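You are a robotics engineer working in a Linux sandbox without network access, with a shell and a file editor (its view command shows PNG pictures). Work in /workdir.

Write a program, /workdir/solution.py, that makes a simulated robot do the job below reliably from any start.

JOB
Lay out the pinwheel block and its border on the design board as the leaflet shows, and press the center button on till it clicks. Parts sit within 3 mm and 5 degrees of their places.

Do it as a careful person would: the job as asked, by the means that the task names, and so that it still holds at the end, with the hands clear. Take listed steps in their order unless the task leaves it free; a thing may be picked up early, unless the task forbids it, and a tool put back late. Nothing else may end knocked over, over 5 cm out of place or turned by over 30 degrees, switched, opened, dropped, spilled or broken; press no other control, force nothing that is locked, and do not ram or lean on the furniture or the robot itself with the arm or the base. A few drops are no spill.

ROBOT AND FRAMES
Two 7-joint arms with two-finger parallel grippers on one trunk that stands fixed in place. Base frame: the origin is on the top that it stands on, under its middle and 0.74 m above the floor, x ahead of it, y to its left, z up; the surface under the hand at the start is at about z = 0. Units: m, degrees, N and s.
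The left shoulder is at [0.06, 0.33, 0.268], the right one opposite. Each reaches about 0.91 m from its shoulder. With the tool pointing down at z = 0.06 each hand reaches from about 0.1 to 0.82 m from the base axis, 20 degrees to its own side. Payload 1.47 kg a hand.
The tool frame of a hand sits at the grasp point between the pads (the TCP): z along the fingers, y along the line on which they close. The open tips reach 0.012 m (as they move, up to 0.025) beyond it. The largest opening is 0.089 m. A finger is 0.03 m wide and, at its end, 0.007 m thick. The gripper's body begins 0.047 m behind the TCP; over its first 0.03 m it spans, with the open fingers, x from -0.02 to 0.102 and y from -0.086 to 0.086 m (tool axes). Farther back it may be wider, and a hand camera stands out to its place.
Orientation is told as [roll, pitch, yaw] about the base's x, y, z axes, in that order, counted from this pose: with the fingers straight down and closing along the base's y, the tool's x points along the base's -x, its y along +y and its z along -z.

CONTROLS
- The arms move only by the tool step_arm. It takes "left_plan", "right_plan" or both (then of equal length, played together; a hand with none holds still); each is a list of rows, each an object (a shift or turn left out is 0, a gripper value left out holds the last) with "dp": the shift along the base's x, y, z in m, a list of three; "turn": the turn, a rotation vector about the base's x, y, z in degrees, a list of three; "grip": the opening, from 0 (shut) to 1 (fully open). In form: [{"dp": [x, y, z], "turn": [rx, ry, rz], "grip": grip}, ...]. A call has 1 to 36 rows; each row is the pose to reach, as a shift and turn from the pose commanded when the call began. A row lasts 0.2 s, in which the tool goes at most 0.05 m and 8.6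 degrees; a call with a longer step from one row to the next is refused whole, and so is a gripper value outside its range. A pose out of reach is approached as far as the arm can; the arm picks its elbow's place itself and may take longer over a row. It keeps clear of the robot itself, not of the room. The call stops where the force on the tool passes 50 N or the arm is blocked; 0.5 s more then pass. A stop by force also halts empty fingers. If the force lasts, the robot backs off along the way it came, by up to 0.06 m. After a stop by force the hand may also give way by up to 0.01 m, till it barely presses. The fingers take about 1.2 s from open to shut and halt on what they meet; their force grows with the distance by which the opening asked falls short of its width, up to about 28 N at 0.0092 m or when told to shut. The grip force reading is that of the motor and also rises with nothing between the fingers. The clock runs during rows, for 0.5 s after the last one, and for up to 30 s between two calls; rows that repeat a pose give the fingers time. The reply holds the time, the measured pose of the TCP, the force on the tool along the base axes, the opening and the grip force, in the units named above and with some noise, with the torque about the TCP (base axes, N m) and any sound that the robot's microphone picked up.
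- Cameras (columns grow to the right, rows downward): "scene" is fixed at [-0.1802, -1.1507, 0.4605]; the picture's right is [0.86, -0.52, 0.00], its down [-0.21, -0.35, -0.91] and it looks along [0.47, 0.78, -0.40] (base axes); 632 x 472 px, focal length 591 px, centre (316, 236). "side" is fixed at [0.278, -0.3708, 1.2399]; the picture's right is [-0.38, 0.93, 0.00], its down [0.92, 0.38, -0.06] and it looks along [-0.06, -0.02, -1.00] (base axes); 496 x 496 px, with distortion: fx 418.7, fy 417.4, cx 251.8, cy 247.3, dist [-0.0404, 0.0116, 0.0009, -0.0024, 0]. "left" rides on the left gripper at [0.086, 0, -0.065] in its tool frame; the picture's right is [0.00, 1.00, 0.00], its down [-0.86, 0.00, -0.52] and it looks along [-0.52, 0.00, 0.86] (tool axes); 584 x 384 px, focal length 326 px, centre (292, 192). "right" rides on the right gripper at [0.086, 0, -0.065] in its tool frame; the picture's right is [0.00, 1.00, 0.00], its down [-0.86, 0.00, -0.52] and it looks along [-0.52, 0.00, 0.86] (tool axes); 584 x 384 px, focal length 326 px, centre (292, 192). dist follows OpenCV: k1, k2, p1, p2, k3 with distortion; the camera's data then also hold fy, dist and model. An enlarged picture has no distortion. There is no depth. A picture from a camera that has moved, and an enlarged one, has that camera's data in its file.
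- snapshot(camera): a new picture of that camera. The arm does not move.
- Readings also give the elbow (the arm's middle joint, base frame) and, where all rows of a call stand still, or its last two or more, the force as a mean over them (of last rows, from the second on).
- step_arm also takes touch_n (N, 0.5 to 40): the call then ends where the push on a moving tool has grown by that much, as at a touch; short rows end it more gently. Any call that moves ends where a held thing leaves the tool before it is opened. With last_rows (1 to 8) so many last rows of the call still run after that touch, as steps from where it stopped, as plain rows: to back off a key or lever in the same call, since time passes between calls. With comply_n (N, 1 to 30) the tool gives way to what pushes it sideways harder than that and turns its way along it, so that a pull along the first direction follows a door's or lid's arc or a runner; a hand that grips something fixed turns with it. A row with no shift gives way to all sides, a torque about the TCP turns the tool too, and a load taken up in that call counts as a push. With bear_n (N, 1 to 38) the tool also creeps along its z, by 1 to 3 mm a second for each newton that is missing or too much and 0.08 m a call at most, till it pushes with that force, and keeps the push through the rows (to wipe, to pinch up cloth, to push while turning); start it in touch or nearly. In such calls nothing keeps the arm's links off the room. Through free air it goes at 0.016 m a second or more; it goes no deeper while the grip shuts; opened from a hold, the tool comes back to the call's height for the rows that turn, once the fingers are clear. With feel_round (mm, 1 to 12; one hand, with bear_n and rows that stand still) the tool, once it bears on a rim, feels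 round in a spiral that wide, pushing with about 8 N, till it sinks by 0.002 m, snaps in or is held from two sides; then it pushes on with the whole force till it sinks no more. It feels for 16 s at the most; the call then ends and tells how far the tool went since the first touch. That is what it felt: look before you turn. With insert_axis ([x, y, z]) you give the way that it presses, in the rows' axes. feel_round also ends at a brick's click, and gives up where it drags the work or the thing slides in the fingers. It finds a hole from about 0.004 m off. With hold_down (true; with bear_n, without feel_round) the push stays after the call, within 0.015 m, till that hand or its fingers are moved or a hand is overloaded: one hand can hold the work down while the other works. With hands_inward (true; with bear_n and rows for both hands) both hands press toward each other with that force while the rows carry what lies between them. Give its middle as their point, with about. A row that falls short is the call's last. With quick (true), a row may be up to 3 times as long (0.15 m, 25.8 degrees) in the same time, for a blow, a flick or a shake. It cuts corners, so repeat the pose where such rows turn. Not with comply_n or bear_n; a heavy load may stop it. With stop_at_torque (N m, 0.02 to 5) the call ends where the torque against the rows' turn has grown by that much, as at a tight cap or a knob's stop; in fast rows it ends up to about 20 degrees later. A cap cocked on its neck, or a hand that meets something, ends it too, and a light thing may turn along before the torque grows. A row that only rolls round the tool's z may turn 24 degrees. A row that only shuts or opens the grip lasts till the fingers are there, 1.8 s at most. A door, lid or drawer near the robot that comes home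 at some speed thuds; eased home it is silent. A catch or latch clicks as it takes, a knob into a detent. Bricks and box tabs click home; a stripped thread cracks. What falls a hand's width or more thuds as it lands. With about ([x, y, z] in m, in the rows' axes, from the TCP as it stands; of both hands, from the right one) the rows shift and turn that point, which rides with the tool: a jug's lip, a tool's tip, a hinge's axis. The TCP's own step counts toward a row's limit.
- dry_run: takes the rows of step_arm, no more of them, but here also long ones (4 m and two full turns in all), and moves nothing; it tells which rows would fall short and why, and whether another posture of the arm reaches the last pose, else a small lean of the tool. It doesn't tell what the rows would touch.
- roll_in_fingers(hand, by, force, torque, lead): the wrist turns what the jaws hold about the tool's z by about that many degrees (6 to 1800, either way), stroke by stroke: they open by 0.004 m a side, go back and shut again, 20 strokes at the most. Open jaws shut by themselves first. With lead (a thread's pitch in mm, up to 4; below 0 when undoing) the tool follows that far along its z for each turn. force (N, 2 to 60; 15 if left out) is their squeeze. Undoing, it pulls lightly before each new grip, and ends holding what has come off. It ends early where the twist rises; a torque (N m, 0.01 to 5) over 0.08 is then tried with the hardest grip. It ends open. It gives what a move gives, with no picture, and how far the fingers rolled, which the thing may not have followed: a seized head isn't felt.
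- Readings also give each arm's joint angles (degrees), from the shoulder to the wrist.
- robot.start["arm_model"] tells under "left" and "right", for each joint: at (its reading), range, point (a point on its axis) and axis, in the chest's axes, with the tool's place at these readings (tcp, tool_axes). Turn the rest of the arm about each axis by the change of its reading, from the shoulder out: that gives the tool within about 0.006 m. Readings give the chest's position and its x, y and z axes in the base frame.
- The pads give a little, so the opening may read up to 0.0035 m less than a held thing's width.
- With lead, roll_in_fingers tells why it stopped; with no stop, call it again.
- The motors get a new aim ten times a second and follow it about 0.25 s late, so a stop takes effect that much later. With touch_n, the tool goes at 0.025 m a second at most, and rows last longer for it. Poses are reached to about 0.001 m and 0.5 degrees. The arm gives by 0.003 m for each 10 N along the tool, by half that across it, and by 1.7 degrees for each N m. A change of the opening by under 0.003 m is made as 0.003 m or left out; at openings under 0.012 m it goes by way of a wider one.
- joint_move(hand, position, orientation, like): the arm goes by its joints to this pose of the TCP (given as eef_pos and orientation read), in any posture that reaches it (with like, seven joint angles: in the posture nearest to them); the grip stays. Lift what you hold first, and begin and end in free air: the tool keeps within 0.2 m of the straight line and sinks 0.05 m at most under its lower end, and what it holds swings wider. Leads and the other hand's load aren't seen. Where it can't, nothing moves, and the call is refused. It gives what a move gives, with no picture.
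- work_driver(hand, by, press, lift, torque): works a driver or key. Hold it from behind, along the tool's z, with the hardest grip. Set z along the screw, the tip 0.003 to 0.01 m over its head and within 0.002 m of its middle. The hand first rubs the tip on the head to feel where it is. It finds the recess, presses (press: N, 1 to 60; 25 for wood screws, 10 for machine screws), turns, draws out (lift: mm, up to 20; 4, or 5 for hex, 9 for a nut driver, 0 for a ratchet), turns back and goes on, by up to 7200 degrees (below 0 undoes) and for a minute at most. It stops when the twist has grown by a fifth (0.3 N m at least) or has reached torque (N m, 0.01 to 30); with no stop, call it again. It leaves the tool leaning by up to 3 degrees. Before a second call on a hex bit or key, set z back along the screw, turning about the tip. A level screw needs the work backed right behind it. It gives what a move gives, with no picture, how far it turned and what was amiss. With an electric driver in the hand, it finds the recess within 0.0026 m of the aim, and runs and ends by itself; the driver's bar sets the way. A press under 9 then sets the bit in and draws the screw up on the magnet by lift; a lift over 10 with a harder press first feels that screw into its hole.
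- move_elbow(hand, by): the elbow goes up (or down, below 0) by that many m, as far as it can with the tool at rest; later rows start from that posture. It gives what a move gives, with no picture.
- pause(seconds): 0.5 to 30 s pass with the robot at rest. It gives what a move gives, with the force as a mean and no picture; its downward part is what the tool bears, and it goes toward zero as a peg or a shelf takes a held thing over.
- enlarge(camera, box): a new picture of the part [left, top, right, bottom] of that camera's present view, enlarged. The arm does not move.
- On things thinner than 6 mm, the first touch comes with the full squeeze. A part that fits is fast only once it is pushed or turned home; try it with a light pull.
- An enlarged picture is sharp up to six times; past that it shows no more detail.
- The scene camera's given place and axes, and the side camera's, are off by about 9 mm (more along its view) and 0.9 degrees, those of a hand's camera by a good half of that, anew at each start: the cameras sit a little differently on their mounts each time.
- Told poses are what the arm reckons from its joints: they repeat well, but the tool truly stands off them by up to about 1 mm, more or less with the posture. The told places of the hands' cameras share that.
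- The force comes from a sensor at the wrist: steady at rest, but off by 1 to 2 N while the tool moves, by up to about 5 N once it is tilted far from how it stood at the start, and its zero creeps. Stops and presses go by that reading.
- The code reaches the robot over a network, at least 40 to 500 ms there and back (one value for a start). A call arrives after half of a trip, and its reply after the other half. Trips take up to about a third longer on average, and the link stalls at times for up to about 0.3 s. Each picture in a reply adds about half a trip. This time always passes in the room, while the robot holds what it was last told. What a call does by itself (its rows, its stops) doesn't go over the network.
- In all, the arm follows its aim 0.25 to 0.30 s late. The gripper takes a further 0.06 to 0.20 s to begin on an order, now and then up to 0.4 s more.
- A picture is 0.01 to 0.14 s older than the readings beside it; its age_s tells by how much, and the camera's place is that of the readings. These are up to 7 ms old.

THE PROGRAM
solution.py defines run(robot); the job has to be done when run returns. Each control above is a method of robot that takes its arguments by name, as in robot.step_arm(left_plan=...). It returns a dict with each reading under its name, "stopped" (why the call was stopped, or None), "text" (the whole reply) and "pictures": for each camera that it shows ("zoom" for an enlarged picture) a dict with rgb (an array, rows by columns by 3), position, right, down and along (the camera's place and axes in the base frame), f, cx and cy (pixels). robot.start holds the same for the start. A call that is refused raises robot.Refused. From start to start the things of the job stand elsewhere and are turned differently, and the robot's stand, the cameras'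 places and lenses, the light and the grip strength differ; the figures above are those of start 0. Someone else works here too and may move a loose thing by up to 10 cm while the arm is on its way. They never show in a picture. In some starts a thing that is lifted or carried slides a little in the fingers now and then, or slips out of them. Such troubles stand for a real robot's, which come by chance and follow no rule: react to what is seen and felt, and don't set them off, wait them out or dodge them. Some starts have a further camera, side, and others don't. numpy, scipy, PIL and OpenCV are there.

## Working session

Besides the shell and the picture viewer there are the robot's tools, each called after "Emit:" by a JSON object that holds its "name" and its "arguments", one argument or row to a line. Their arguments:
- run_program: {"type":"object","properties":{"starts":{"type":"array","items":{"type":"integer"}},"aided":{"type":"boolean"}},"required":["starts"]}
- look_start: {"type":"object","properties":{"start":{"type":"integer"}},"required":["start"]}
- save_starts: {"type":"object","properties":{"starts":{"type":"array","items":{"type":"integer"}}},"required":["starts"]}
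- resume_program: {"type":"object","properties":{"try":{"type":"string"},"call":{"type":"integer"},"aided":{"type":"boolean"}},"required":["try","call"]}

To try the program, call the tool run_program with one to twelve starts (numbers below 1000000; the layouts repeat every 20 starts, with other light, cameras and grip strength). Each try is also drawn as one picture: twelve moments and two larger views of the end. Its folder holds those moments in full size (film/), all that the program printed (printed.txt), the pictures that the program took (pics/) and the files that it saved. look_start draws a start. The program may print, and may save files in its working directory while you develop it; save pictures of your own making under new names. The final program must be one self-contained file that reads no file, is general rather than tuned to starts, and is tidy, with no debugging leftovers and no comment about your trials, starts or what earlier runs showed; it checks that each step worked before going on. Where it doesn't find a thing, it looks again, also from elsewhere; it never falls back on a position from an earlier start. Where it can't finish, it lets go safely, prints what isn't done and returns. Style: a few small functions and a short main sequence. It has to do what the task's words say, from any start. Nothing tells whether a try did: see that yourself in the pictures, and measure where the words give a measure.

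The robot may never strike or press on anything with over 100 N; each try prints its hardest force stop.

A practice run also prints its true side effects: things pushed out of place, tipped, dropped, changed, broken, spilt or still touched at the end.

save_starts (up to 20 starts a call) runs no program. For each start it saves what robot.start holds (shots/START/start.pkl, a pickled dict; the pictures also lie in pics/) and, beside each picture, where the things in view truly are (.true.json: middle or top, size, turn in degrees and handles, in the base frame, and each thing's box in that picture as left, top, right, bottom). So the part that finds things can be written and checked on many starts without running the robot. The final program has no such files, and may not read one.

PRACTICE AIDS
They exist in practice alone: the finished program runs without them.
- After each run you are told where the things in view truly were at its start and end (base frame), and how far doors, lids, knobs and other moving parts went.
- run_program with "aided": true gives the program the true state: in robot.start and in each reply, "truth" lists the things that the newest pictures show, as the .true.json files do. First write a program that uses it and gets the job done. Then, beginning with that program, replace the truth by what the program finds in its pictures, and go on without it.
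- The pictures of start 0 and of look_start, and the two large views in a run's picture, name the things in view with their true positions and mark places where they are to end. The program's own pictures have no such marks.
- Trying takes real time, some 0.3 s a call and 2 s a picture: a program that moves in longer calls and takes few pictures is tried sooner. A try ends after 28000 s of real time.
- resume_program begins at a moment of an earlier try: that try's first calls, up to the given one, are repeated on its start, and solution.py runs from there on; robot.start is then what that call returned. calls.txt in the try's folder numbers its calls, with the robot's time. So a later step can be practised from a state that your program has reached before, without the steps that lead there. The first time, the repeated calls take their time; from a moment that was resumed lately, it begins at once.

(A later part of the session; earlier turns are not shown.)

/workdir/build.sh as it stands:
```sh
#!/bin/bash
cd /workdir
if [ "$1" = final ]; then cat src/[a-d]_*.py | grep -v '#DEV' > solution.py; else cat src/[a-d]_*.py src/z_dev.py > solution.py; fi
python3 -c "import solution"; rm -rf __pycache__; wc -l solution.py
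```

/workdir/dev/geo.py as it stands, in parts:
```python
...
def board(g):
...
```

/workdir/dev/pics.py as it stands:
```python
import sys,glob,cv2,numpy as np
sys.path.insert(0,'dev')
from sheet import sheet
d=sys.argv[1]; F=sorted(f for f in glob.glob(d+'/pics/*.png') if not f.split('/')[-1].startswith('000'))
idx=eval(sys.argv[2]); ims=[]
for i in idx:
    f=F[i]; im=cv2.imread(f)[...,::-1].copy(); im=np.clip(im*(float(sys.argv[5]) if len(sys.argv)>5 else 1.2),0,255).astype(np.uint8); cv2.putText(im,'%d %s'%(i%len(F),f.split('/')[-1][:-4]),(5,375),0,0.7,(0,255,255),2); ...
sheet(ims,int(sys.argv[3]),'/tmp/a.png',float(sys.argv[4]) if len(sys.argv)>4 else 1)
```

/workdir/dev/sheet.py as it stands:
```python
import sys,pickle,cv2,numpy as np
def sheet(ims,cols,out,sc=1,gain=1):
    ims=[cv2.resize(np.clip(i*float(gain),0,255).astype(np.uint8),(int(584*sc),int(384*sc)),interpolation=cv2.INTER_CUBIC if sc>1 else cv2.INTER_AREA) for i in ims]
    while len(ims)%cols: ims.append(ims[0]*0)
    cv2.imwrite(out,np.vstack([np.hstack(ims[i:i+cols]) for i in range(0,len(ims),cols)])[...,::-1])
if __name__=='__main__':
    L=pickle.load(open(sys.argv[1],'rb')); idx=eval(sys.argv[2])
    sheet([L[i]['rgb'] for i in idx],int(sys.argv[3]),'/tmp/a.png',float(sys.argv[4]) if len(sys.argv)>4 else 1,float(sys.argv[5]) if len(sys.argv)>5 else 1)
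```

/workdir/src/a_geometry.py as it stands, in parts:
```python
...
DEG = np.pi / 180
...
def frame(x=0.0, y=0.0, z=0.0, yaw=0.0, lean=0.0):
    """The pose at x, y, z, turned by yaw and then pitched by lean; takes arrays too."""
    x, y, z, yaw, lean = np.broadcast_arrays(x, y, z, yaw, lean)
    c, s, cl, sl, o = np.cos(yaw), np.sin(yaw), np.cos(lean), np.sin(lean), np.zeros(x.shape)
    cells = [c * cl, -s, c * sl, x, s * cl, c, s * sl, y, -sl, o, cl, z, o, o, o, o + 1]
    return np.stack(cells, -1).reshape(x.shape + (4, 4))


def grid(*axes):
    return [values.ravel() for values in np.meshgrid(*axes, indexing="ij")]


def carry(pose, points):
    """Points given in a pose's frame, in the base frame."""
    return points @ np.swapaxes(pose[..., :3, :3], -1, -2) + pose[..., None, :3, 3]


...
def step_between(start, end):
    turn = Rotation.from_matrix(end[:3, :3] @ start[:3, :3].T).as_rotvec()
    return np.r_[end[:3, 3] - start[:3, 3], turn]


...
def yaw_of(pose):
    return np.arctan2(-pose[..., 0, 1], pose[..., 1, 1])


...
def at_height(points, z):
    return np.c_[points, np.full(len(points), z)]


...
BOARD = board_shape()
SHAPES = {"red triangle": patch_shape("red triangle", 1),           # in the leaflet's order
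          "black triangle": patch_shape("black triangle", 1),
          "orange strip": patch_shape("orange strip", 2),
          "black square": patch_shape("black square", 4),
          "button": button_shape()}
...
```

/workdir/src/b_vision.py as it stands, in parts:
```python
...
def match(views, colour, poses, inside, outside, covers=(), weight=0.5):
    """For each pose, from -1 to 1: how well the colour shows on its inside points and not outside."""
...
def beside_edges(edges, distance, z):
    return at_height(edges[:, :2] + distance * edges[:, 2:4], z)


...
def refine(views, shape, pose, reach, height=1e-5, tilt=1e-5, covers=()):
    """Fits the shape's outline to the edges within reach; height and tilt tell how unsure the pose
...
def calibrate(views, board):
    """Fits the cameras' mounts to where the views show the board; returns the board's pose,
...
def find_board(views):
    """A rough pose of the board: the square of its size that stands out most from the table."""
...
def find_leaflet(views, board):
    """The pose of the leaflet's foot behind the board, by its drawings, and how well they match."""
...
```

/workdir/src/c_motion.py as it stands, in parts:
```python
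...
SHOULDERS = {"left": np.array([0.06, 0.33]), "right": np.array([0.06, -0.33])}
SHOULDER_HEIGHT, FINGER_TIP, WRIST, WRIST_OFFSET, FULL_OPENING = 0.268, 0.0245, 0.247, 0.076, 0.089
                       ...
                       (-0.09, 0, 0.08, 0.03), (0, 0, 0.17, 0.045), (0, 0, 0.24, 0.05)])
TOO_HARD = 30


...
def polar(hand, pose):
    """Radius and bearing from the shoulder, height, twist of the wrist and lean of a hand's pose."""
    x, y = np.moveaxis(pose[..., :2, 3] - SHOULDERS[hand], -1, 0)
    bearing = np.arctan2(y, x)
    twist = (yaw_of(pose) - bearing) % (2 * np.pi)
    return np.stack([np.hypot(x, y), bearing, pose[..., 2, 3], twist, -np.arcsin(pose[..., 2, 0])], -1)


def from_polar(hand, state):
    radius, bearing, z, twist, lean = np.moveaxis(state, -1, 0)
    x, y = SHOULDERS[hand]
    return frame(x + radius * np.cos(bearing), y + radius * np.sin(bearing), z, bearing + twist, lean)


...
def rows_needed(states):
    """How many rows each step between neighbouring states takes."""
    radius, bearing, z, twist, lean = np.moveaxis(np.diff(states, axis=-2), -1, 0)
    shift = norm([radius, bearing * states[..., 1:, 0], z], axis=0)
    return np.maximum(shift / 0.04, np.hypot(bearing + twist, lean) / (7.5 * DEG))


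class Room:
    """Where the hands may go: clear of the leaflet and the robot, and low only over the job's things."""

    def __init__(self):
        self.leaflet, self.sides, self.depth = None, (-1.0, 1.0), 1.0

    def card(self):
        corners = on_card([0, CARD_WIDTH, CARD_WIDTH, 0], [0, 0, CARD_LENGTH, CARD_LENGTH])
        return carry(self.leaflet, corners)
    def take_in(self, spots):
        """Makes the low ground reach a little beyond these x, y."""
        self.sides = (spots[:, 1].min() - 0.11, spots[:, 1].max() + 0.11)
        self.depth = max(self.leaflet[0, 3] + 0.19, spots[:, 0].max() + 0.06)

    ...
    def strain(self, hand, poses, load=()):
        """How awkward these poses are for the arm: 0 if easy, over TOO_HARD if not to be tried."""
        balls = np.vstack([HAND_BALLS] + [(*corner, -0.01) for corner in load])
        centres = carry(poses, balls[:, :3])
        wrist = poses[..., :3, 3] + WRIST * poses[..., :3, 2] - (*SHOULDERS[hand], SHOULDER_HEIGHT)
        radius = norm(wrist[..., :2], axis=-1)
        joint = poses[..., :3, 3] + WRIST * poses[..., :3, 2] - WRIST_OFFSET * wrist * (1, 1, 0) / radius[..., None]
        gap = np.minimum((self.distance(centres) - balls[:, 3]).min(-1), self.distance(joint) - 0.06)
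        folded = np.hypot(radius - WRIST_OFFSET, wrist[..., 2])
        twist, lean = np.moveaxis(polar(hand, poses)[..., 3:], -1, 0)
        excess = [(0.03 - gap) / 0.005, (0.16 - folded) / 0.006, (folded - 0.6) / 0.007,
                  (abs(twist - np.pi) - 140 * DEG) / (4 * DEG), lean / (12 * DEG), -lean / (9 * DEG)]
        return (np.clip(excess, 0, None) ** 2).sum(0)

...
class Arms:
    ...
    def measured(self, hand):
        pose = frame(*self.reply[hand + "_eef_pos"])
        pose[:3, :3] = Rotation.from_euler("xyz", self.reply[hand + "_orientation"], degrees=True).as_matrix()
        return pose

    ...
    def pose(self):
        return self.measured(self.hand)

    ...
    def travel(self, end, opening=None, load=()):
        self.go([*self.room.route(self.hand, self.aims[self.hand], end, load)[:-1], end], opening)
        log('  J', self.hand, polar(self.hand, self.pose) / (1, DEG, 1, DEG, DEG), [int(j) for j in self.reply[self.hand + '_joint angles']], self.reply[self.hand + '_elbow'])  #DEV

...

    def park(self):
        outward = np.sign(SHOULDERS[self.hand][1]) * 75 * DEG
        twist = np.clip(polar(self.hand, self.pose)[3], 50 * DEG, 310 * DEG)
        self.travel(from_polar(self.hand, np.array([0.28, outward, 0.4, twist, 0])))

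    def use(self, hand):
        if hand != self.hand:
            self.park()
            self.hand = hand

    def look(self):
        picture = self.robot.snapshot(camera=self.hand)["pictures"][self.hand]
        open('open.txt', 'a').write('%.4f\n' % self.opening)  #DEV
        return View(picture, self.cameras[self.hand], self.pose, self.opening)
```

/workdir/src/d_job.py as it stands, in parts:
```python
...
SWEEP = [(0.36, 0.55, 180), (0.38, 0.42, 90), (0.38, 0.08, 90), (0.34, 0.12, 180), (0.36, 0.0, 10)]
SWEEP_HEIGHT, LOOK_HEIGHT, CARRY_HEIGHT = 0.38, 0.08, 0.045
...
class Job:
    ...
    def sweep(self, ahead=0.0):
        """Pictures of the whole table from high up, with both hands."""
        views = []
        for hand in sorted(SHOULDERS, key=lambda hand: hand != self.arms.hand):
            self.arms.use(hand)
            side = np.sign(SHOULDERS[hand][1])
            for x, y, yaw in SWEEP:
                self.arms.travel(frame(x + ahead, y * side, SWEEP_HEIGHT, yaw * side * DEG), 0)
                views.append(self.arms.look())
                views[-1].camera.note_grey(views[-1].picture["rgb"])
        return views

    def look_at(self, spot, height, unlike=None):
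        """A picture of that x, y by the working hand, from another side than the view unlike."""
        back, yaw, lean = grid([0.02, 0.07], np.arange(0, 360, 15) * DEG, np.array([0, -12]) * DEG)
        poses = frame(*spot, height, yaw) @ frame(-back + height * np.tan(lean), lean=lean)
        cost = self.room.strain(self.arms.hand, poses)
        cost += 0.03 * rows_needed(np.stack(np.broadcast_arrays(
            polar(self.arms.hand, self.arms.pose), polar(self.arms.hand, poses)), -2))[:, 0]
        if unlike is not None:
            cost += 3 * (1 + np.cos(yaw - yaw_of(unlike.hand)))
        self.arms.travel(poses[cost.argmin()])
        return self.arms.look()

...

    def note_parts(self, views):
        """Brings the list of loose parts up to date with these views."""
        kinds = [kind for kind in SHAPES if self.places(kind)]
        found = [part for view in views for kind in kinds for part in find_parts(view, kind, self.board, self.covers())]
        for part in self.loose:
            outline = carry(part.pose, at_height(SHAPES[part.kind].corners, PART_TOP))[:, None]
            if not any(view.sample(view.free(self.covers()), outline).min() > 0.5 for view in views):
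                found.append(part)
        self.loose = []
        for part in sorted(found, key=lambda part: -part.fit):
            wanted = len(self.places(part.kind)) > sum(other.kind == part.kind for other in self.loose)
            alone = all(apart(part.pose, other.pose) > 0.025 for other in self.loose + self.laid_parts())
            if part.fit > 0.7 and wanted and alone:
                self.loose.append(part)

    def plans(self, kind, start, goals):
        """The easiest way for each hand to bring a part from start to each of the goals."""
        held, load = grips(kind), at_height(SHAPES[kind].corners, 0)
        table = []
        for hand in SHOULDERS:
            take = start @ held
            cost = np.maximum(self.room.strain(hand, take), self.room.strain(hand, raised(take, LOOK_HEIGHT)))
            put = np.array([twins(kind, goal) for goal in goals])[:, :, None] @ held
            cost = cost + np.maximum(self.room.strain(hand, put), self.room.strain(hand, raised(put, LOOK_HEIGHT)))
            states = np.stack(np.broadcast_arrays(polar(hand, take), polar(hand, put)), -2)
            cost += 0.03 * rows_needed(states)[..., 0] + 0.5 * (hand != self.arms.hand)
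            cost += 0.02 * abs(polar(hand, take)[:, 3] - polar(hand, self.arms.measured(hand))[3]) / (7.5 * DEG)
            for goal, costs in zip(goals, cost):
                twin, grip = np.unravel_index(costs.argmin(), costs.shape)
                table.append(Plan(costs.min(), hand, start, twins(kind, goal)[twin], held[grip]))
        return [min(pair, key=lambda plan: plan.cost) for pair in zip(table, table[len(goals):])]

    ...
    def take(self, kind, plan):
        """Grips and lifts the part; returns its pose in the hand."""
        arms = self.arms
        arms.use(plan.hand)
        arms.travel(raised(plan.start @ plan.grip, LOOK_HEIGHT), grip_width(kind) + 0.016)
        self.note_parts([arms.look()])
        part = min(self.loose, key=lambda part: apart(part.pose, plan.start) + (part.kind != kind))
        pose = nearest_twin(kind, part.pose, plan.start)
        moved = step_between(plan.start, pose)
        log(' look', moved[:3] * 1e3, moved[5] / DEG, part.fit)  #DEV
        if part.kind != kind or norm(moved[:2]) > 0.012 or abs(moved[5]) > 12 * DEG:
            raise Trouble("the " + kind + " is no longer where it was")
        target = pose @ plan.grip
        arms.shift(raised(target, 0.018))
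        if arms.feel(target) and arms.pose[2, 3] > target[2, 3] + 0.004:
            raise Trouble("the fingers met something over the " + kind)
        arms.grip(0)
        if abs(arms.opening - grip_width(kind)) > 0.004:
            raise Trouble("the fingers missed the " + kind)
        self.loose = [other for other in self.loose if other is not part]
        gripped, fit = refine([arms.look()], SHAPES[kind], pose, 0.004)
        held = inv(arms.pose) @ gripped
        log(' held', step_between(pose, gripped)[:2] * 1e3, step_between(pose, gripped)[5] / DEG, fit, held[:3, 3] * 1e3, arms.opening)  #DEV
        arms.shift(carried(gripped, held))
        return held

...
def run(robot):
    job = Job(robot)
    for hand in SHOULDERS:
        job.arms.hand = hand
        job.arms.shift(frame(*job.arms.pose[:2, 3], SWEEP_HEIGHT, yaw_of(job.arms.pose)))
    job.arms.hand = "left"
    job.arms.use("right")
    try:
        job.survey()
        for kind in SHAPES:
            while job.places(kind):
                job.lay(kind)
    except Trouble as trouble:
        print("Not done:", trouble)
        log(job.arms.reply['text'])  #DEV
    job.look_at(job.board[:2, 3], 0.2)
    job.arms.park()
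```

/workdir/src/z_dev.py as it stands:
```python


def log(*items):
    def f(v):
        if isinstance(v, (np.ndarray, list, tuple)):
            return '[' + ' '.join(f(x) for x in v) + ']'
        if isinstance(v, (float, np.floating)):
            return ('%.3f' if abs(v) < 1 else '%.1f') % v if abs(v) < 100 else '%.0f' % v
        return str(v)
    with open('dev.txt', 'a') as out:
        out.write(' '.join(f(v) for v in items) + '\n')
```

```bash
cd /workdir && python3 - <<'EOF'
s=open('src/d_job.py').read()
i=s.index("    def look_at("); j=s.index("    def note_parts(")
s=s[:i]+'''    def look_around(self, spot, height, count):
        """Pictures of that x, y by the working hand, each from another side."""
        arms, views = self.arms, []
        back, yaw, lean = grid([0.02, 0.07], np.arange(0, 360, 15) * DEG, np.array([0, -12]) * DEG)
        poses = frame(*spot, height, yaw) @ frame(-back + height * np.tan(lean), lean=lean)
        cost = self.room.strain(arms.hand, poses)
        for _ in range(count):
            arms.travel(poses[(cost + effort(arms.hand, arms.pose, poses)).argmin()])
            views.append(arms.look())
            cost += 3 * np.clip(0.7 + np.cos(yaw - yaw_of(arms.pose)), 0, None)
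        return views

    def survey(self):
        """Finds the board, the leaflet and the parts, and fits the cameras' mounts on the board."""
        views = self.sweep()
        self.board = calibrate(views, find_board(views))
        self.room.leaflet, card_fit = find_leaflet(views, self.board)
        self.room.take_in(carry(self.board, at_height(BOARD.corners * 1.5, 0)))
        close = []
        for hand in sorted(SHOULDERS, key=lambda hand: hand != self.arms.hand):
            self.arms.use(hand)
            close += self.look_around(self.board[:2, 3], 0.12, 3)
        self.board = calibrate(views + close, self.board)
        self.room.leaflet, card_fit = find_leaflet(views, self.board)
        self.note_parts(views)
        self.room.take_in(np.array([part.pose[:2, 3] for part in self.loose]))
        log('survey', self.board[:2, 3], yaw_of(self.board) / DEG, self.room.leaflet[:2, 3], card_fit, len(self.loose), min(p.fit for p in self.loose))  #DEV
        log('mounts', *[step_between(np.eye(4), c.mount) * 1e3 for c in self.arms.cameras.values()])  #DEV

'''+s[j:]
s=s.replace('''            states = np.stack(np.broadcast_arrays(polar(hand, take), polar(hand, put)), -2)
            cost += 0.03 * rows_needed(states)[..., 0] + 0.5 * (hand != self.arms.hand)
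            cost += 0.02 * abs(polar(hand, take)[:, 3] - polar(hand, self.arms.measured(hand))[3]) / (7.5 * DEG)
''','''            cost += effort(hand, self.arms.measured(hand), take) + effort(hand, take, put) + 0.5 * (hand != self.arms.hand)
''')
open('src/d_job.py','w').write(s)
s=open('src/c_motion.py').read()
s=s.replace('''class Room:''','''def effort(hand, start, end):
    """The length of a move, on the scale of Room.strain."""
    return 0.025 * rows_needed(np.stack(np.broadcast_arrays(polar(hand, start), polar(hand, end)), -2))[..., 0]


class Room:''')
s=s.replace('''        log('  J', self.hand''','''        bearing, elbow = polar(self.hand, end)[1], self.reply[self.hand + "_elbow"][:2] - SHOULDERS[self.hand]
        if abs(elbow @ (-np.sin(bearing), np.cos(bearing))) > 0.12:
            log('  elbow', [int(j) for j in self.reply[self.hand + '_joint angles']], self.reply[self.hand + '_elbow'])  #DEV
            self.reply = self.robot.move_elbow(hand=self.hand, by=0.3)
        log('  J', self.hand''')
open('src/c_motion.py','w').write(s)
EOF
./build.sh
```

```text
854 solution.py
```

Emit:
{"name": "run_program", "arguments": {
  "starts": [1],
  "aided": true
}}

```text
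start 1: the program crashed; ended at 180 s after 92 calls; force stops 0; side effects: none; picture: runs/011_start1/film.png
truly, at the start (base frame, m): design board middle [0.316, 0.012, 0.014], turned -89.0 degrees; red triangle patch middle [0.183, 0.27, 0.012], turned -172.0 degrees; red triangle patch middle [0.307, 0.242, 0.012], turned -124.0 degrees; red triangle patch middle [0.43, 0.228, 0.012], turned -70.0 degrees; red triangle patch middle [0.438, 0.249, 0.012], turned 86.0 degrees; black triangle patch middle [0.318, -0.203, 0.012], turned -79.0 degrees; black triangle patch middle [0.17, -0.24, 0.012], turned -10.0 degrees; black triangle patch middle [0.453, -0.207, 0.012], turned -107.0 degrees; black triangle patch middle [0.428, -0.225, 0.012], turned 85.0 degrees; orange border strip middle [0.323, 0.364, 0.012], turned -105.0 degrees; orange border strip middle [0.225, 0.497, 0.012], turned 54.0 degrees; orange border strip middle [0.343, -0.317, 0.012], turned -96.0 degrees; orange border strip middle [0.369, -0.412, 0.012], turned 74.0 degrees; black corner square middle [0.501, 0.366, 0.012], turned -105.0 degrees; black corner square middle [0.476, 0.487, 0.012], turned 60.0 degrees; black corner square middle [0.593, -0.309, 0.012], turned -119.0 degrees
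truly, at the end (base frame, m): design board middle [0.316, 0.012, 0.014], turned -89.0 degrees; red triangle patch middle [0.183, 0.27, 0.012], turned -172.0 degrees; red triangle patch middle [0.354, -0.027, 0.021], turned -89.0 degrees; red triangle patch middle [0.355, 0.051, 0.021], turned 1.0 degrees; red triangle patch middle [0.278, 0.052, 0.021], turned 91.0 degrees; black triangle patch middle [0.318, -0.203, 0.012], turned -79.0 degrees; black triangle patch middle [0.17, -0.24, 0.012], turned -10.0 degrees; black triangle patch middle [0.453, -0.207, 0.012], turned -107.0 degrees; black triangle patch middle [0.428, -0.225, 0.012], turned 85.0 degrees; orange border strip middle [0.323, 0.364, 0.012], turned -105.0 degrees; orange border strip middle [0.225, 0.497, 0.012], turned 54.0 degrees; orange border strip middle [0.343, -0.317, 0.012], turned -96.0 degrees; orange border strip middle [0.369, -0.412, 0.012], turned 74.0 degrees; black corner square middle [0.501, 0.366, 0.012], turned -105.0 degrees; black corner square middle [0.476, 0.487, 0.012], turned 60.0 degrees; black corner square middle [0.593, -0.309, 0.012], turned -119.0 degrees
Not done: the arm fell short of its aim
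Traceback (most recent call last):
  File "solution.py", line 842, in run
    job.look_at(job.board[:2, 3], 0.2)
    ^^^^^^^^^^^
AttributeError: 'Job' object has no attribute 'look_at'
```

```bash
cd /workdir && grep -v " cal " runs/011_start1/dev.txt | tail -n +19 | cut -c1-200 | grep -v -e ^chest -e ^left_ -e ^right_[fg]
```

```text
  J left [0.280 75.1 0.400 310 -0.200] [-61 -36 -8 120 -4 95 136] [-0.009 0.217 0.535]
  J right [0.374 46.9 0.120 43.2 0.100] [-12 -16 59 145 19 45 121] [0.014 -0.274 0.557]
  J right [0.447 53.0 0.120 172 -0.200] [5 6 47 130 -7 45 13] [0.126 -0.284 0.555]
  J right [0.426 55.9 0.120 274 -0.000] [9 1 46 135 -1 43 -93] [0.095 -0.285 0.560]
survey [0.315 0.012] 0.597 [0.523 0.082] 0.596 17 0.896
mounts [2.3 -1.3 -3.3 -3.4 -4.9 3.2] [7.0 -1.5 -0.244 -2.1 -3.8 -0.804]
red triangle 3 right 0.315 [0.294 0.240] [0.616 67.7 258 -0.000] [0.405 46.1 315 -0.000] 96.1
  J right [0.616 67.7 0.115 258 -0.300] [39 40 37 86 -26 62 -62] [0.210 -0.163 0.463]
 look [-4.5 -0.478 -0.000] -0.178 0.999
 held [-0.173 0.086] 0.029 1.0 [-0.146 -0.148 -35.8] 0.015
  J right [0.405 46.0 0.081 314 0.400] [-11 4 56 141 -5 36 -130] [0.119 -0.297 0.558]
 sight [0.493 0.838] 4.7 1.0 | [-1.0 0.721] -0.022 0.970
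 seat True [-0.128 0.350 0.100] [0.160 -0.314 0.080] [0.000 -0.200 0.100]
 check [0.109 -0.344] 0.147 0.978 0.985
red triangle 0 right 0.458 [0.421 0.215] [0.654 56.5 233 -0.000] [0.479 50.4 310 0.000] 122
  J right [0.653 56.5 0.115 233 -0.100] [33 48 35 73 -27 67 -38] [0.248 -0.167 0.431]
 look [-0.780 -0.522 -0.000] -0.100 0.981
 held [-0.590 -0.279] 0.017 0.981 [0.112 -0.799 -35.7] 0.015
  J right [0.479 50.5 0.081 310 0.400] [-6 27 59 123 -32 46 -107] [0.222 -0.303 0.516]
 sight [-0.534 1.9] 0.049 1.0 | [-0.748 0.055] -0.024 0.961
 seat True [0.119 0.403 0.300] [-0.001 0.100 -0.135] [0.000 -0.200 0.800]
 check [-0.410 -0.578] -0.275 0.953 0.990
red triangle 1 left 1.1 [0.449 0.258] [0.395 -10.4 276 -0.000] [0.350 -49.5 320 -0.000] 141
  elbow [-159 69 144 114 -40 122 -72] [-0.170 -0.451 0.413]
  J right [0.280 -74.9 0.400 310 -0.000] [-174 59 143 116 -33 112 -84] [-0.166 -0.383 0.455]
  J left [0.395 -10.5 0.115 276 -0.300] [-18 -4 28 141 3 42 93] [0.090 0.313 0.564]
 look [2.6 -0.499 -0.000] 0.115 1.0
 held [0.142 -0.367] -0.060 0.956 [0.265 0.304 -35.2] 0.015
  J left [0.349 -49.5 0.080 320 0.100] [3 -10 47 152 13 35 130] [0.041 0.293 0.563]
 sight [0.248 0.652] -0.056 0.987 | [2.7 -1.3] 0.018 0.930
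 seat True [0.083 -0.274 0.109] [0.199 0.102 0.036] [0.300 0.000 0.000]
 check [0.500 -0.537] 0.378 0.984 0.979
red triangle 2 right 3.5 [0.174 0.281] [0.623 79.1 109 -8.0] [0.379 56.5 124 -8.0] 168
  J left [0.280 75.1 0.400 310 0.100] [-52 -37 -13 119 -8 96 141] [-0.035 0.229 0.532]
time_s: 180.1
right_eef_pos: [0.2009, 0.2262, 0.1294]
right_orientation: [-0.1, -8.0, -175.3]
right_joint angles: [-83.8, -30.5, 151.8, 95.4, 24.1, 62.6, 54.2]
right_elbow: [0.064, -0.14, 0.4971]
right hand out of reach, approached as far as the arm can: row 11 (row 11: the arm would meet the other arm; short by 0.022 m and 1.0 degrees)
right joints allow a turn about the tool's z of: [0.0, -110.0]
```

```bash
cd /workdir && python3 - <<'EOF'
s=open('src/c_motion.py').read()
i=s.index("        bearing, elbow = polar("); j=s.index("        log('  J'")
s=s[:i]+s[j:]
i=s.index("    def park("); j=s.index("    def look(")
s=s[:i]+'''    def swing(self, bearing, twist):
        """Rises and swings round to that bearing by the joints, which sets the elbow upright."""
        radius, start, z, start_twist, _ = polar(self.hand, self.pose)
        if z < HIGH - 0.03:
            self.travel(from_polar(self.hand, np.array([np.clip(radius, 0.32, 0.45), start, HIGH, start_twist, 0])))
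        twist = np.clip(twist, 40 * DEG, 320 * DEG)
        end = from_polar(self.hand, np.array([0.37, bearing, HIGH, twist, 0]))
        side = -np.sign(SHOULDERS[self.hand][1])
        like = [side * bearing / DEG, -19, 0, 108, 0, 91, side * (180 - twist / DEG)]
        try:
            self.reply = self.robot.joint_move(hand=self.hand, position=end[:3, 3].tolist(),
                                               orientation=[0, 0, yaw_of(end) / DEG], like=like)
            self.aims[self.hand] = self.pose
            log('  swing', self.hand, self.reply['stopped'], step_between(end, self.pose) * 1e3, [int(j) for j in self.reply[self.hand + '_joint angles']], self.reply['time_s'])  #DEV
        except self.robot.Refused:
            log('  swing refused')  #DEV
            self.travel(end)

    def park(self):
        self.swing(np.sign(SHOULDERS[self.hand][1]) * 80 * DEG, polar(self.hand, self.pose)[3])

    def use(self, hand, pose):
        """Makes this hand the working one, with its arm in a good posture to go to the pose."""
        fresh = hand != self.hand
        if fresh:
            self.park()
            self.hand = hand
        _, bearing, _, twist, _ = polar(hand, pose)
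        if fresh or abs(self.reply[hand + "_joint angles"][2]) > 70:
            self.swing(np.clip(bearing, -55 * DEG, 55 * DEG), twist)

'''+s[j:]
s=s.replace("TOO_HARD = 30\n","HIGH, TOO_HARD = 0.39, 30\n")
s=s.replace('''        excess = [(0.03 - gap) / 0.005,''','''        other = norm(poses[..., :2, 3] - SHOULDERS[hand] * (1, -1), axis=-1)
        excess = [(0.27 - other) / 0.02, (radius - 0.45) / 0.2, (0.03 - gap) / 0.005,''')
open('src/c_motion.py','w').write(s)
s=open('src/d_job.py').read()
s=s.replace('''            self.arms.use(hand)
            side = np.sign(SHOULDERS[hand][1])
            for x, y, yaw in SWEEP:
                self.arms.travel(frame(x + ahead, y * side, SWEEP_HEIGHT, yaw * side * DEG), 0)
''','''            side = np.sign(SHOULDERS[hand][1])
            poses = [frame(x + ahead, y * side, SWEEP_HEIGHT, yaw * side * DEG) for x, y, yaw in SWEEP]
            self.arms.use(hand, poses[0])
            for pose in poses:
                self.arms.travel(pose, 0)
''')
s=s.replace('''            self.arms.use(hand)
            close +=''','''            self.arms.use(hand, self.board)
            close +=''')
s=s.replace("arms.use(plan.hand)","arms.use(plan.hand, plan.start @ plan.grip)")
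s=s.replace('''    job.arms.use("right")
''','''    job.arms.use("right", frame(0.36, -0.55, 0, np.pi))
''').replace("job.look_at(job.board[:2, 3], 0.2)","job.look_around(job.board[:2, 3], 0.2, 1)")
open('src/d_job.py','w').write(s)
EOF
./build.sh
```

```text
873 solution.py
```

Emit:
{"name": "run_program", "arguments": {
  "starts": [1],
  "aided": true
}}

```text
start 1: the program crashed; ended at 214 s after 129 calls; force stops 0; side effects: none; picture: runs/012_start1/film.png
truly, at the start (base frame, m): design board middle [0.316, 0.012, 0.014], turned -89.0 degrees; red triangle patch middle [0.183, 0.27, 0.012], turned -172.0 degrees; red triangle patch middle [0.307, 0.242, 0.012], turned -124.0 degrees; red triangle patch middle [0.43, 0.228, 0.012], turned -70.0 degrees; red triangle patch middle [0.438, 0.249, 0.012], turned 86.0 degrees; black triangle patch middle [0.318, -0.203, 0.012], turned -79.0 degrees; black triangle patch middle [0.17, -0.24, 0.012], turned -10.0 degrees; black triangle patch middle [0.453, -0.207, 0.012], turned -107.0 degrees; black triangle patch middle [0.428, -0.225, 0.012], turned 85.0 degrees; orange border strip middle [0.323, 0.364, 0.012], turned -105.0 degrees; orange border strip middle [0.225, 0.497, 0.012], turned 54.0 degrees; orange border strip middle [0.343, -0.317, 0.012], turned -96.0 degrees; orange border strip middle [0.369, -0.412, 0.012], turned 74.0 degrees; black corner square middle [0.501, 0.366, 0.012], turned -105.0 degrees; black corner square middle [0.476, 0.487, 0.012], turned 60.0 degrees; black corner square middle [0.593, -0.309, 0.012], turned -119.0 degrees
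truly, at the end (base frame, m): design board middle [0.316, 0.012, 0.014], turned -89.0 degrees; red triangle patch middle [0.356, -0.028, 0.021], turned -89.0 degrees; red triangle patch middle [0.277, -0.026, 0.021], turned -179.0 degrees; red triangle patch middle [0.356, 0.051, 0.021], turned 1.0 degrees; red triangle patch middle [0.278, 0.052, 0.021], turned 91.0 degrees; black triangle patch middle [0.32, 0.015, 0.031], turned 166.0 degrees; black triangle patch middle [0.17, -0.24, 0.012], turned -10.0 degrees; black triangle patch middle [0.453, -0.207, 0.012], turned -107.0 degrees; black triangle patch middle [0.428, -0.225, 0.012], turned 85.0 degrees; orange border strip middle [0.323, 0.364, 0.012], turned -105.0 degrees; orange border strip middle [0.225, 0.497, 0.012], turned 54.0 degrees; orange border strip middle [0.343, -0.317, 0.012], turned -96.0 degrees; orange border strip middle [0.369, -0.412, 0.012], turned 74.0 degrees; black corner square middle [0.501, 0.366, 0.012], turned -105.0 degrees; black corner square middle [0.476, 0.487, 0.012], turned 60.0 degrees; black corner square middle [0.593, -0.309, 0.012], turned -119.0 degrees
Not done: the black triangle does not go into its pocket
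Traceback (most recent call last):
  File "solution.py", line 862, in run
    job.arms.park()
    ~~~~~~~~~~~~~^^
  File "solution.py", line 599, in park
    self.swing(np.sign(SHOULDERS[self.hand][1]) * 80 * DEG, polar(self.hand, self.pose)[3])
    ~~~~~~~~~~^^^^^^^^^^^^^^^^^^^^^^^^^^^^^^^^^^^^^^^^^^^^^^^^^^^^^^^^^^^^^^^^^^^^^^^^^^^^^
  File "solution.py", line 584, in swing
    self.travel(from_polar(self.hand, np.array([np.clip(radius, 0.32, 0.45), start, HIGH, start_twist, 0])))
    ~~~~~~~~~~~^^^^^^^^^^^^^^^^^^^^^^^^^^^^^^^^^^^^^^^^^^^^^^^^^^^^^^^^^^^^^^^^^^^^^^^^^^^^^^^^^^^^^^^^^^^^^
  File "solution.py", line 565, in travel
    self.go([*self.room.route(self.hand, self.aims[self.hand], end, load)[:-1], end], opening)
    ~~~~~~~^^^^^^^^^^^^^^^^^^^^^^^^^^^^^^^^^^^^^^^^^^^^^^^^^^^^^^^^^^^^^^^^^^^^^^^^^^^^^^^^^^^
  File "solution.py", line 559, in go
    raise Trouble(stopped or "the arm fell short of its aim")
<run_path>.Trouble: stopped in row 4 (left hand): the held thing left the tool; the commanded pose is now the measured one
```

```bash
cd /workdir && grep -v -e " cal " -e " J " runs/012_start1/dev.txt | cut -c1-200 | grep -v -e ^chest -e ^left_ -e ^right_; python3 dev/pics.py runs/012_start1 "range(-7,-1)" 3 0.9
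```

```text
  swing left None [-0.650 -0.379 0.200 -0.873 1.5 -0.000] [-76 -19 -3 110 -1 89 -139] 5.8
  swing right None [-0.370 0.305 -0.700 0.000 -3.5 0.000] [-34 -19 -1 110 0 89 -35] 10.4
  swing right None [1.7 0.179 0.000 -2.5 0.101 1.9] [-76 -19 -2 110 -1 89 -121] 33.5
  swing left None [-0.170 -0.305 0.000 1.7 -3.5 -1.7] [-35 -19 0 110 0 89 -36] 36.5
  swing left None [1.2 -0.379 -0.300 0.237 2.5 0.492] [-79 -19 0 110 0 89 139] 73.9
  swing right None [-0.356 -0.131 0.400 -1.7 -0.021 -0.170] [54 -19 0 109 0 89 -127] 78.1
survey [0.315 0.012] 0.661 [0.523 0.082] 0.605 17 0.917
mounts [2.4 -1.3 -3.3 -3.6 -4.6 2.4] [7.1 -1.7 -0.407 -3.1 -3.7 -1.8]
red triangle 2 left 1.1 [0.291 0.240] [0.248 -21.4 317 0.000] [0.400 -59.2 300 -0.000] 89.9
  swing right None [-0.750 -0.021 -0.300 0.000 0.000 -4.2] [-77 -19 -1 110 0 89 96] 103
  swing left None [1.6 -1.2 -0.200 -1.6 -0.751 -0.006] [19 -19 1 109 0 89 136] 106
 look [1.7 -0.230 -0.000] 0.018 1.000
 held [0.465 -0.443] 0.155 1.0 [1.7 0.302 -35.8] 0.015
 sight [0.918 0.550] 0.219 1.0 | [1.4 -1.0] -0.043 0.943
 seat True [0.478 0.085 -0.102] [0.273 0.073 -0.124] [-0.100 0.500 0.900]
 check [0.277 -0.278] -0.170 1.0 0.971
red triangle 1 left 0.370 [0.452 0.257] [0.399 -10.5 232 -0.000] [0.354 -49.3 275 -0.000] 124
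 look [-1.1 0.662 0.000] -0.474 0.942
 held [0.609 -0.927] 0.582 0.931 [0.133 0.820 -35.4] 0.014
 sight [0.525 0.275] -0.139 0.930 | [-0.483 0.200] 0.054 0.942
 seat True [0.135 -0.645 0.304] [0.141 -0.282 -0.136] [0.100 0.400 0.300]
 check [-0.040 -0.790] 0.139 0.984 0.968
red triangle 0 left 0.381 [0.423 0.213] [0.381 -17.8 202 -0.000] [0.424 -43.6 299 -0.000] 143
 look [-0.418 0.774 -0.000] -0.622 1.0
 held [-0.632 -0.583] -0.444 1.0 [1.1 0.556 -35.4] 0.014
 sight [-0.126 -0.220] -0.059 1.0 | [0.235 0.767] -0.016 0.913
 seat True [-0.434 -0.078 0.107] [0.315 0.025 -0.213] [-0.100 0.700 1.0]
 check [-0.220 0.359] 0.050 1.000 0.962
red triangle 3 left 17.3 [0.173 0.281] [0.134 -22.3 195 -26.0] [0.458 -51.4 307 -26.0] 162
 look [-2.5 -0.840 -0.000] -0.141 0.990
 held [-0.778 -0.631] -0.082 0.901 [-6.6 0.753 -40.5] 0.014
 sight [-0.679 -0.699] -0.099 0.892 | [0.534 -1.3] -0.064 0.871
 seat True [0.057 -0.190 -0.101] [-0.194 0.049 0.004] [-0.500 -0.300 0.600]
 check [-0.030 -0.057] 0.084 0.967 0.964
black triangle 3 left 0.657 [0.323 -0.187] [0.581 -63.0 299 0.000] [0.462 -48.1 274 -0.000] 184
 look [3.5 -2.1 -0.000] -0.115 0.950
 held [-0.351 -0.675] -0.040 0.917 [0.499 0.406 -36.0] 0.014
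 sight [2.5 1.6] -0.143 0.909 | [-0.307 1.1] 0.020 0.911
 seat True [0.142 0.152 10.3] [0.141 0.001 -0.017] [0.100 0.300 0.500]
 sight [-0.084 0.488] -0.159 0.911 | [0.088 0.098] 0.011 0.896
 seat True [0.360 -0.260 10.3] [-0.281 -0.146 -0.186] [0.100 0.100 0.700]
 sight [0.002 -0.058] -0.014 0.941 | [-0.052 0.078] 0.005 0.883
 seat True [-0.189 -0.000 10.2] [0.070 0.071 -0.206] [-0.200 0.500 0.900]
 sight [0.205 -0.388] -0.021 0.945 | [0.016 -0.226] -0.006 0.891
 seat True [0.301 -0.257 10.1] [-0.000 -0.001 0.280] [0.100 0.200 0.400]
time_s: 210.6
left joints allow a turn about the tool's z of: [310.0, -90.0]
```

View /tmp/a.png

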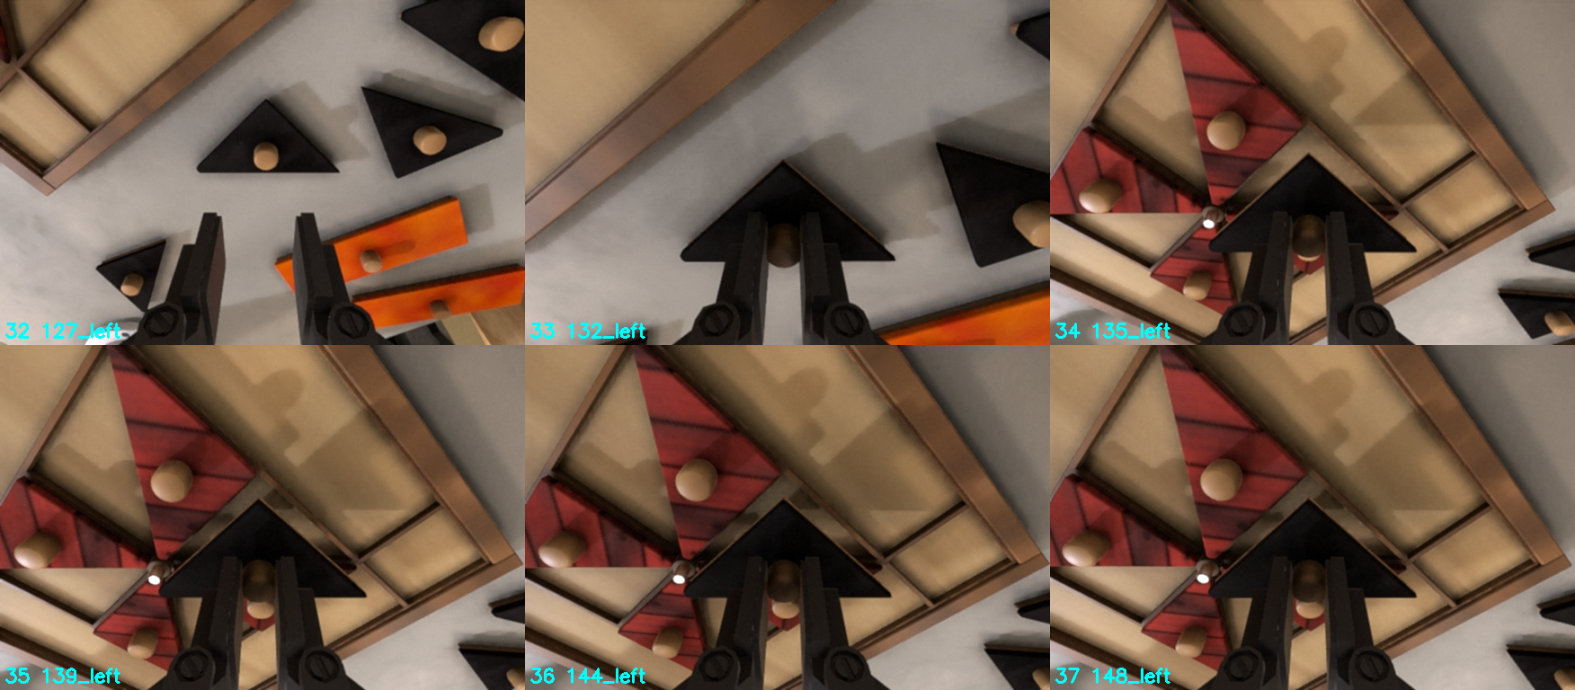

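```bash
cd /workdir && cat >> dev/lib.py <<'EOF'
def setup(d):
    cams,V=views(d); b=calibrate(V[:10],find_board(V[:10])); b=calibrate(V[:16],b); return cams,V,b
def inhand(v,kind,z=-0.0357):
    sh=SHAPES[kind]; ins,out=(beside_edges(sh.edges,d,0.007) for d in (-0.003,0.003)); near=np.arange(-0.009,0.0091,0.0015)
    lean=-np.arcsin(v.hand[2,0]); tip=v.hand@frame(z=-FINGER_TIP); c=frame(*tip[:2,3],tip[2,3]-0.011-0.011*abs(np.sin(lean)),yaw_of(v.hand))
    T=c@frame(*grid(near,near,0,np.arange(0,360/sh.symmetry,4)*DEG)); return T[match([v],sh.colour,T,ins,out).argmax()]
EOF
cat > /tmp/t.py <<'EOF'
exec(open('/workdir/dev/lib.py').read())
for run,L in (('runs/012_start1',[('red triangle',[17,18]),('red triangle',[21,22]),('red triangle',[25,26]),('red triangle',[29,30]),('black triangle',[33,34,35,36,37])]),('runs/011_start1',[('red triangle',[17,18]),('red triangle',[21,22]),('red triangle',[25,26])])):
  cams,V,b=setup(run)
  for kind,idx in L:
    h0=inv(V[idx[0]].hand)@refine([V[idx[0]]],SHAPES[kind],inhand(V[idx[0]],kind),0.003)[0]
    for i in idx:
        v=V[i]; o=[]
        for hz,tl in ((1e-5,1e-5),(0.005,1e-5),(0.005,0.05)):
            p,q=refine([v],SHAPES[kind],v.hand@h0,0.004,hz,tl); o+=[step_between(h0,inv(v.hand)@p)*(1e3,1e3,1e3,57,57,57),round(q,2)]
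        print(i,kind[:3],o[0][[0,1,5]],o[1],o[2][[0,1,2,5]],o[3],o[4],o[5])
EOF
python3 /tmp/t.py
```

```text
17 red [-0.  0.  0.] 1.0 [ 0.57 -0.01 -1.05 -0.42] 1.0 [ 0.18 -0.15 -0.52  0.05  0.48 -0.26] 1.0
18 red [ 0.03 -0.04 -0.02] 1.0 [ 0.76 -0.03 -1.32 -0.46] 1.0 [ 0.38 -0.15 -0.79  0.1   0.45 -0.29] 1.0
21 red [-0. -0.  0.] 0.91 [-0.34  0.    0.62  0.04] 0.89 [-0.06  0.17  0.05  0.7   0.05  0.24] 0.91
22 red [-0.06  0.04 -0.14] 0.91 [ 0.12  0.04 -0.28 -0.17] 0.91 [ 0.38  0.03 -0.59  0.03 -0.55 -0.15] 0.91
25 red [-0. -0. -0.] 1.0 [ 0.34  0.1  -0.67  0.1 ] 1.0 [ 0.31  0.09 -0.62 -0.04  0.07  0.1 ] 1.0
26 red [ 0.02 -0.05 -0.08] 1.0 [ 0.36  0.05 -0.65  0.02] 1.0 [ 0.24  0.03 -0.48 -0.03  0.21  0.04] 1.0
29 red [-0. -0. -0.] 0.78 [ 1.4  -1.35 -2.62 -0.04] 0.9 [ 1.26 -1.39 -2.58  0.18  0.17 -0.05] 0.9
30 red [ 0.   -0.02 -0.01] 0.77 [ 1.3  -1.33 -2.47 -0.02] 0.89 [ 1.3  -1.45 -2.61  0.4  -0.02  0.18] 0.89
33 bla [-0.  0. -0.] 0.84 [-1.31  0.06  2.39  0.  ] 0.89 [-1.23 -0.33  2.31 -1.46 -0.16 -0.41] 0.89
34 bla [-3.01  0.15 -0.25] 0.89 [-1.17  0.08 -3.55 -0.28] 0.9 [-1.39 -0.7  -3.14 -3.07  0.06 -1.  ] 0.93
35 bla [-2.9   0.19 -0.36] 0.89 [-2.2   0.16 -1.36 -0.34] 0.89 [-2.06 -0.03 -1.51 -0.74 -0.27 -0.52] 0.89
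36 bla [-2.88  0.18 -0.36] 0.92 [-2.19  0.14 -1.35 -0.34] 0.89 [-2.01 -0.04 -1.55 -0.72 -0.36 -0.51] 0.89
37 bla [-2.83  0.18 -0.35] 0.92 [-2.23  0.15 -1.18 -0.33] 0.93 [-1.9  -0.08 -1.55 -0.87 -0.69 -0.53] 0.91
17 red [-0. -0. -0.] 0.94 [ 0.52  0.25 -0.74  0.02] 1.0 [ 0.54  0.24 -0.75  0.01 -0.05  0.01] 1.0
18 red [0.15 0.05 4.81] 0.97 [ 0.65  0.29 -0.75  4.86] 1.0 [ 0.67  0.27 -0.75 -0.08 -0.06  4.81] 1.0
21 red [-0. -0. -0.] 0.98 [ 0.42 -0.21 -0.73  0.01] 0.97 [ 0.37 -0.19 -0.67 -0.03  0.08 -0.03] 0.97
22 red [ 0.1   0.08 -0.01] 1.0 [ 0.46 -0.12 -0.71  0.01] 1.0 [ 0.46 -0.14 -0.67 -0.2   0.03 -0.07] 1.0
25 red [ 0. -0. -0.] 0.96 [ 0.4  -0.03 -0.56  0.04] 0.96 [ 0.17 -0.1  -0.44  0.01  0.49 -0.08] 0.96
26 red [ 0.01 -0.15  0.06] 0.99 [ 0.36 -0.15 -0.5   0.05] 0.98 [ 0.25 -0.18 -0.43  0.02  0.24  0.  ] 0.98
```

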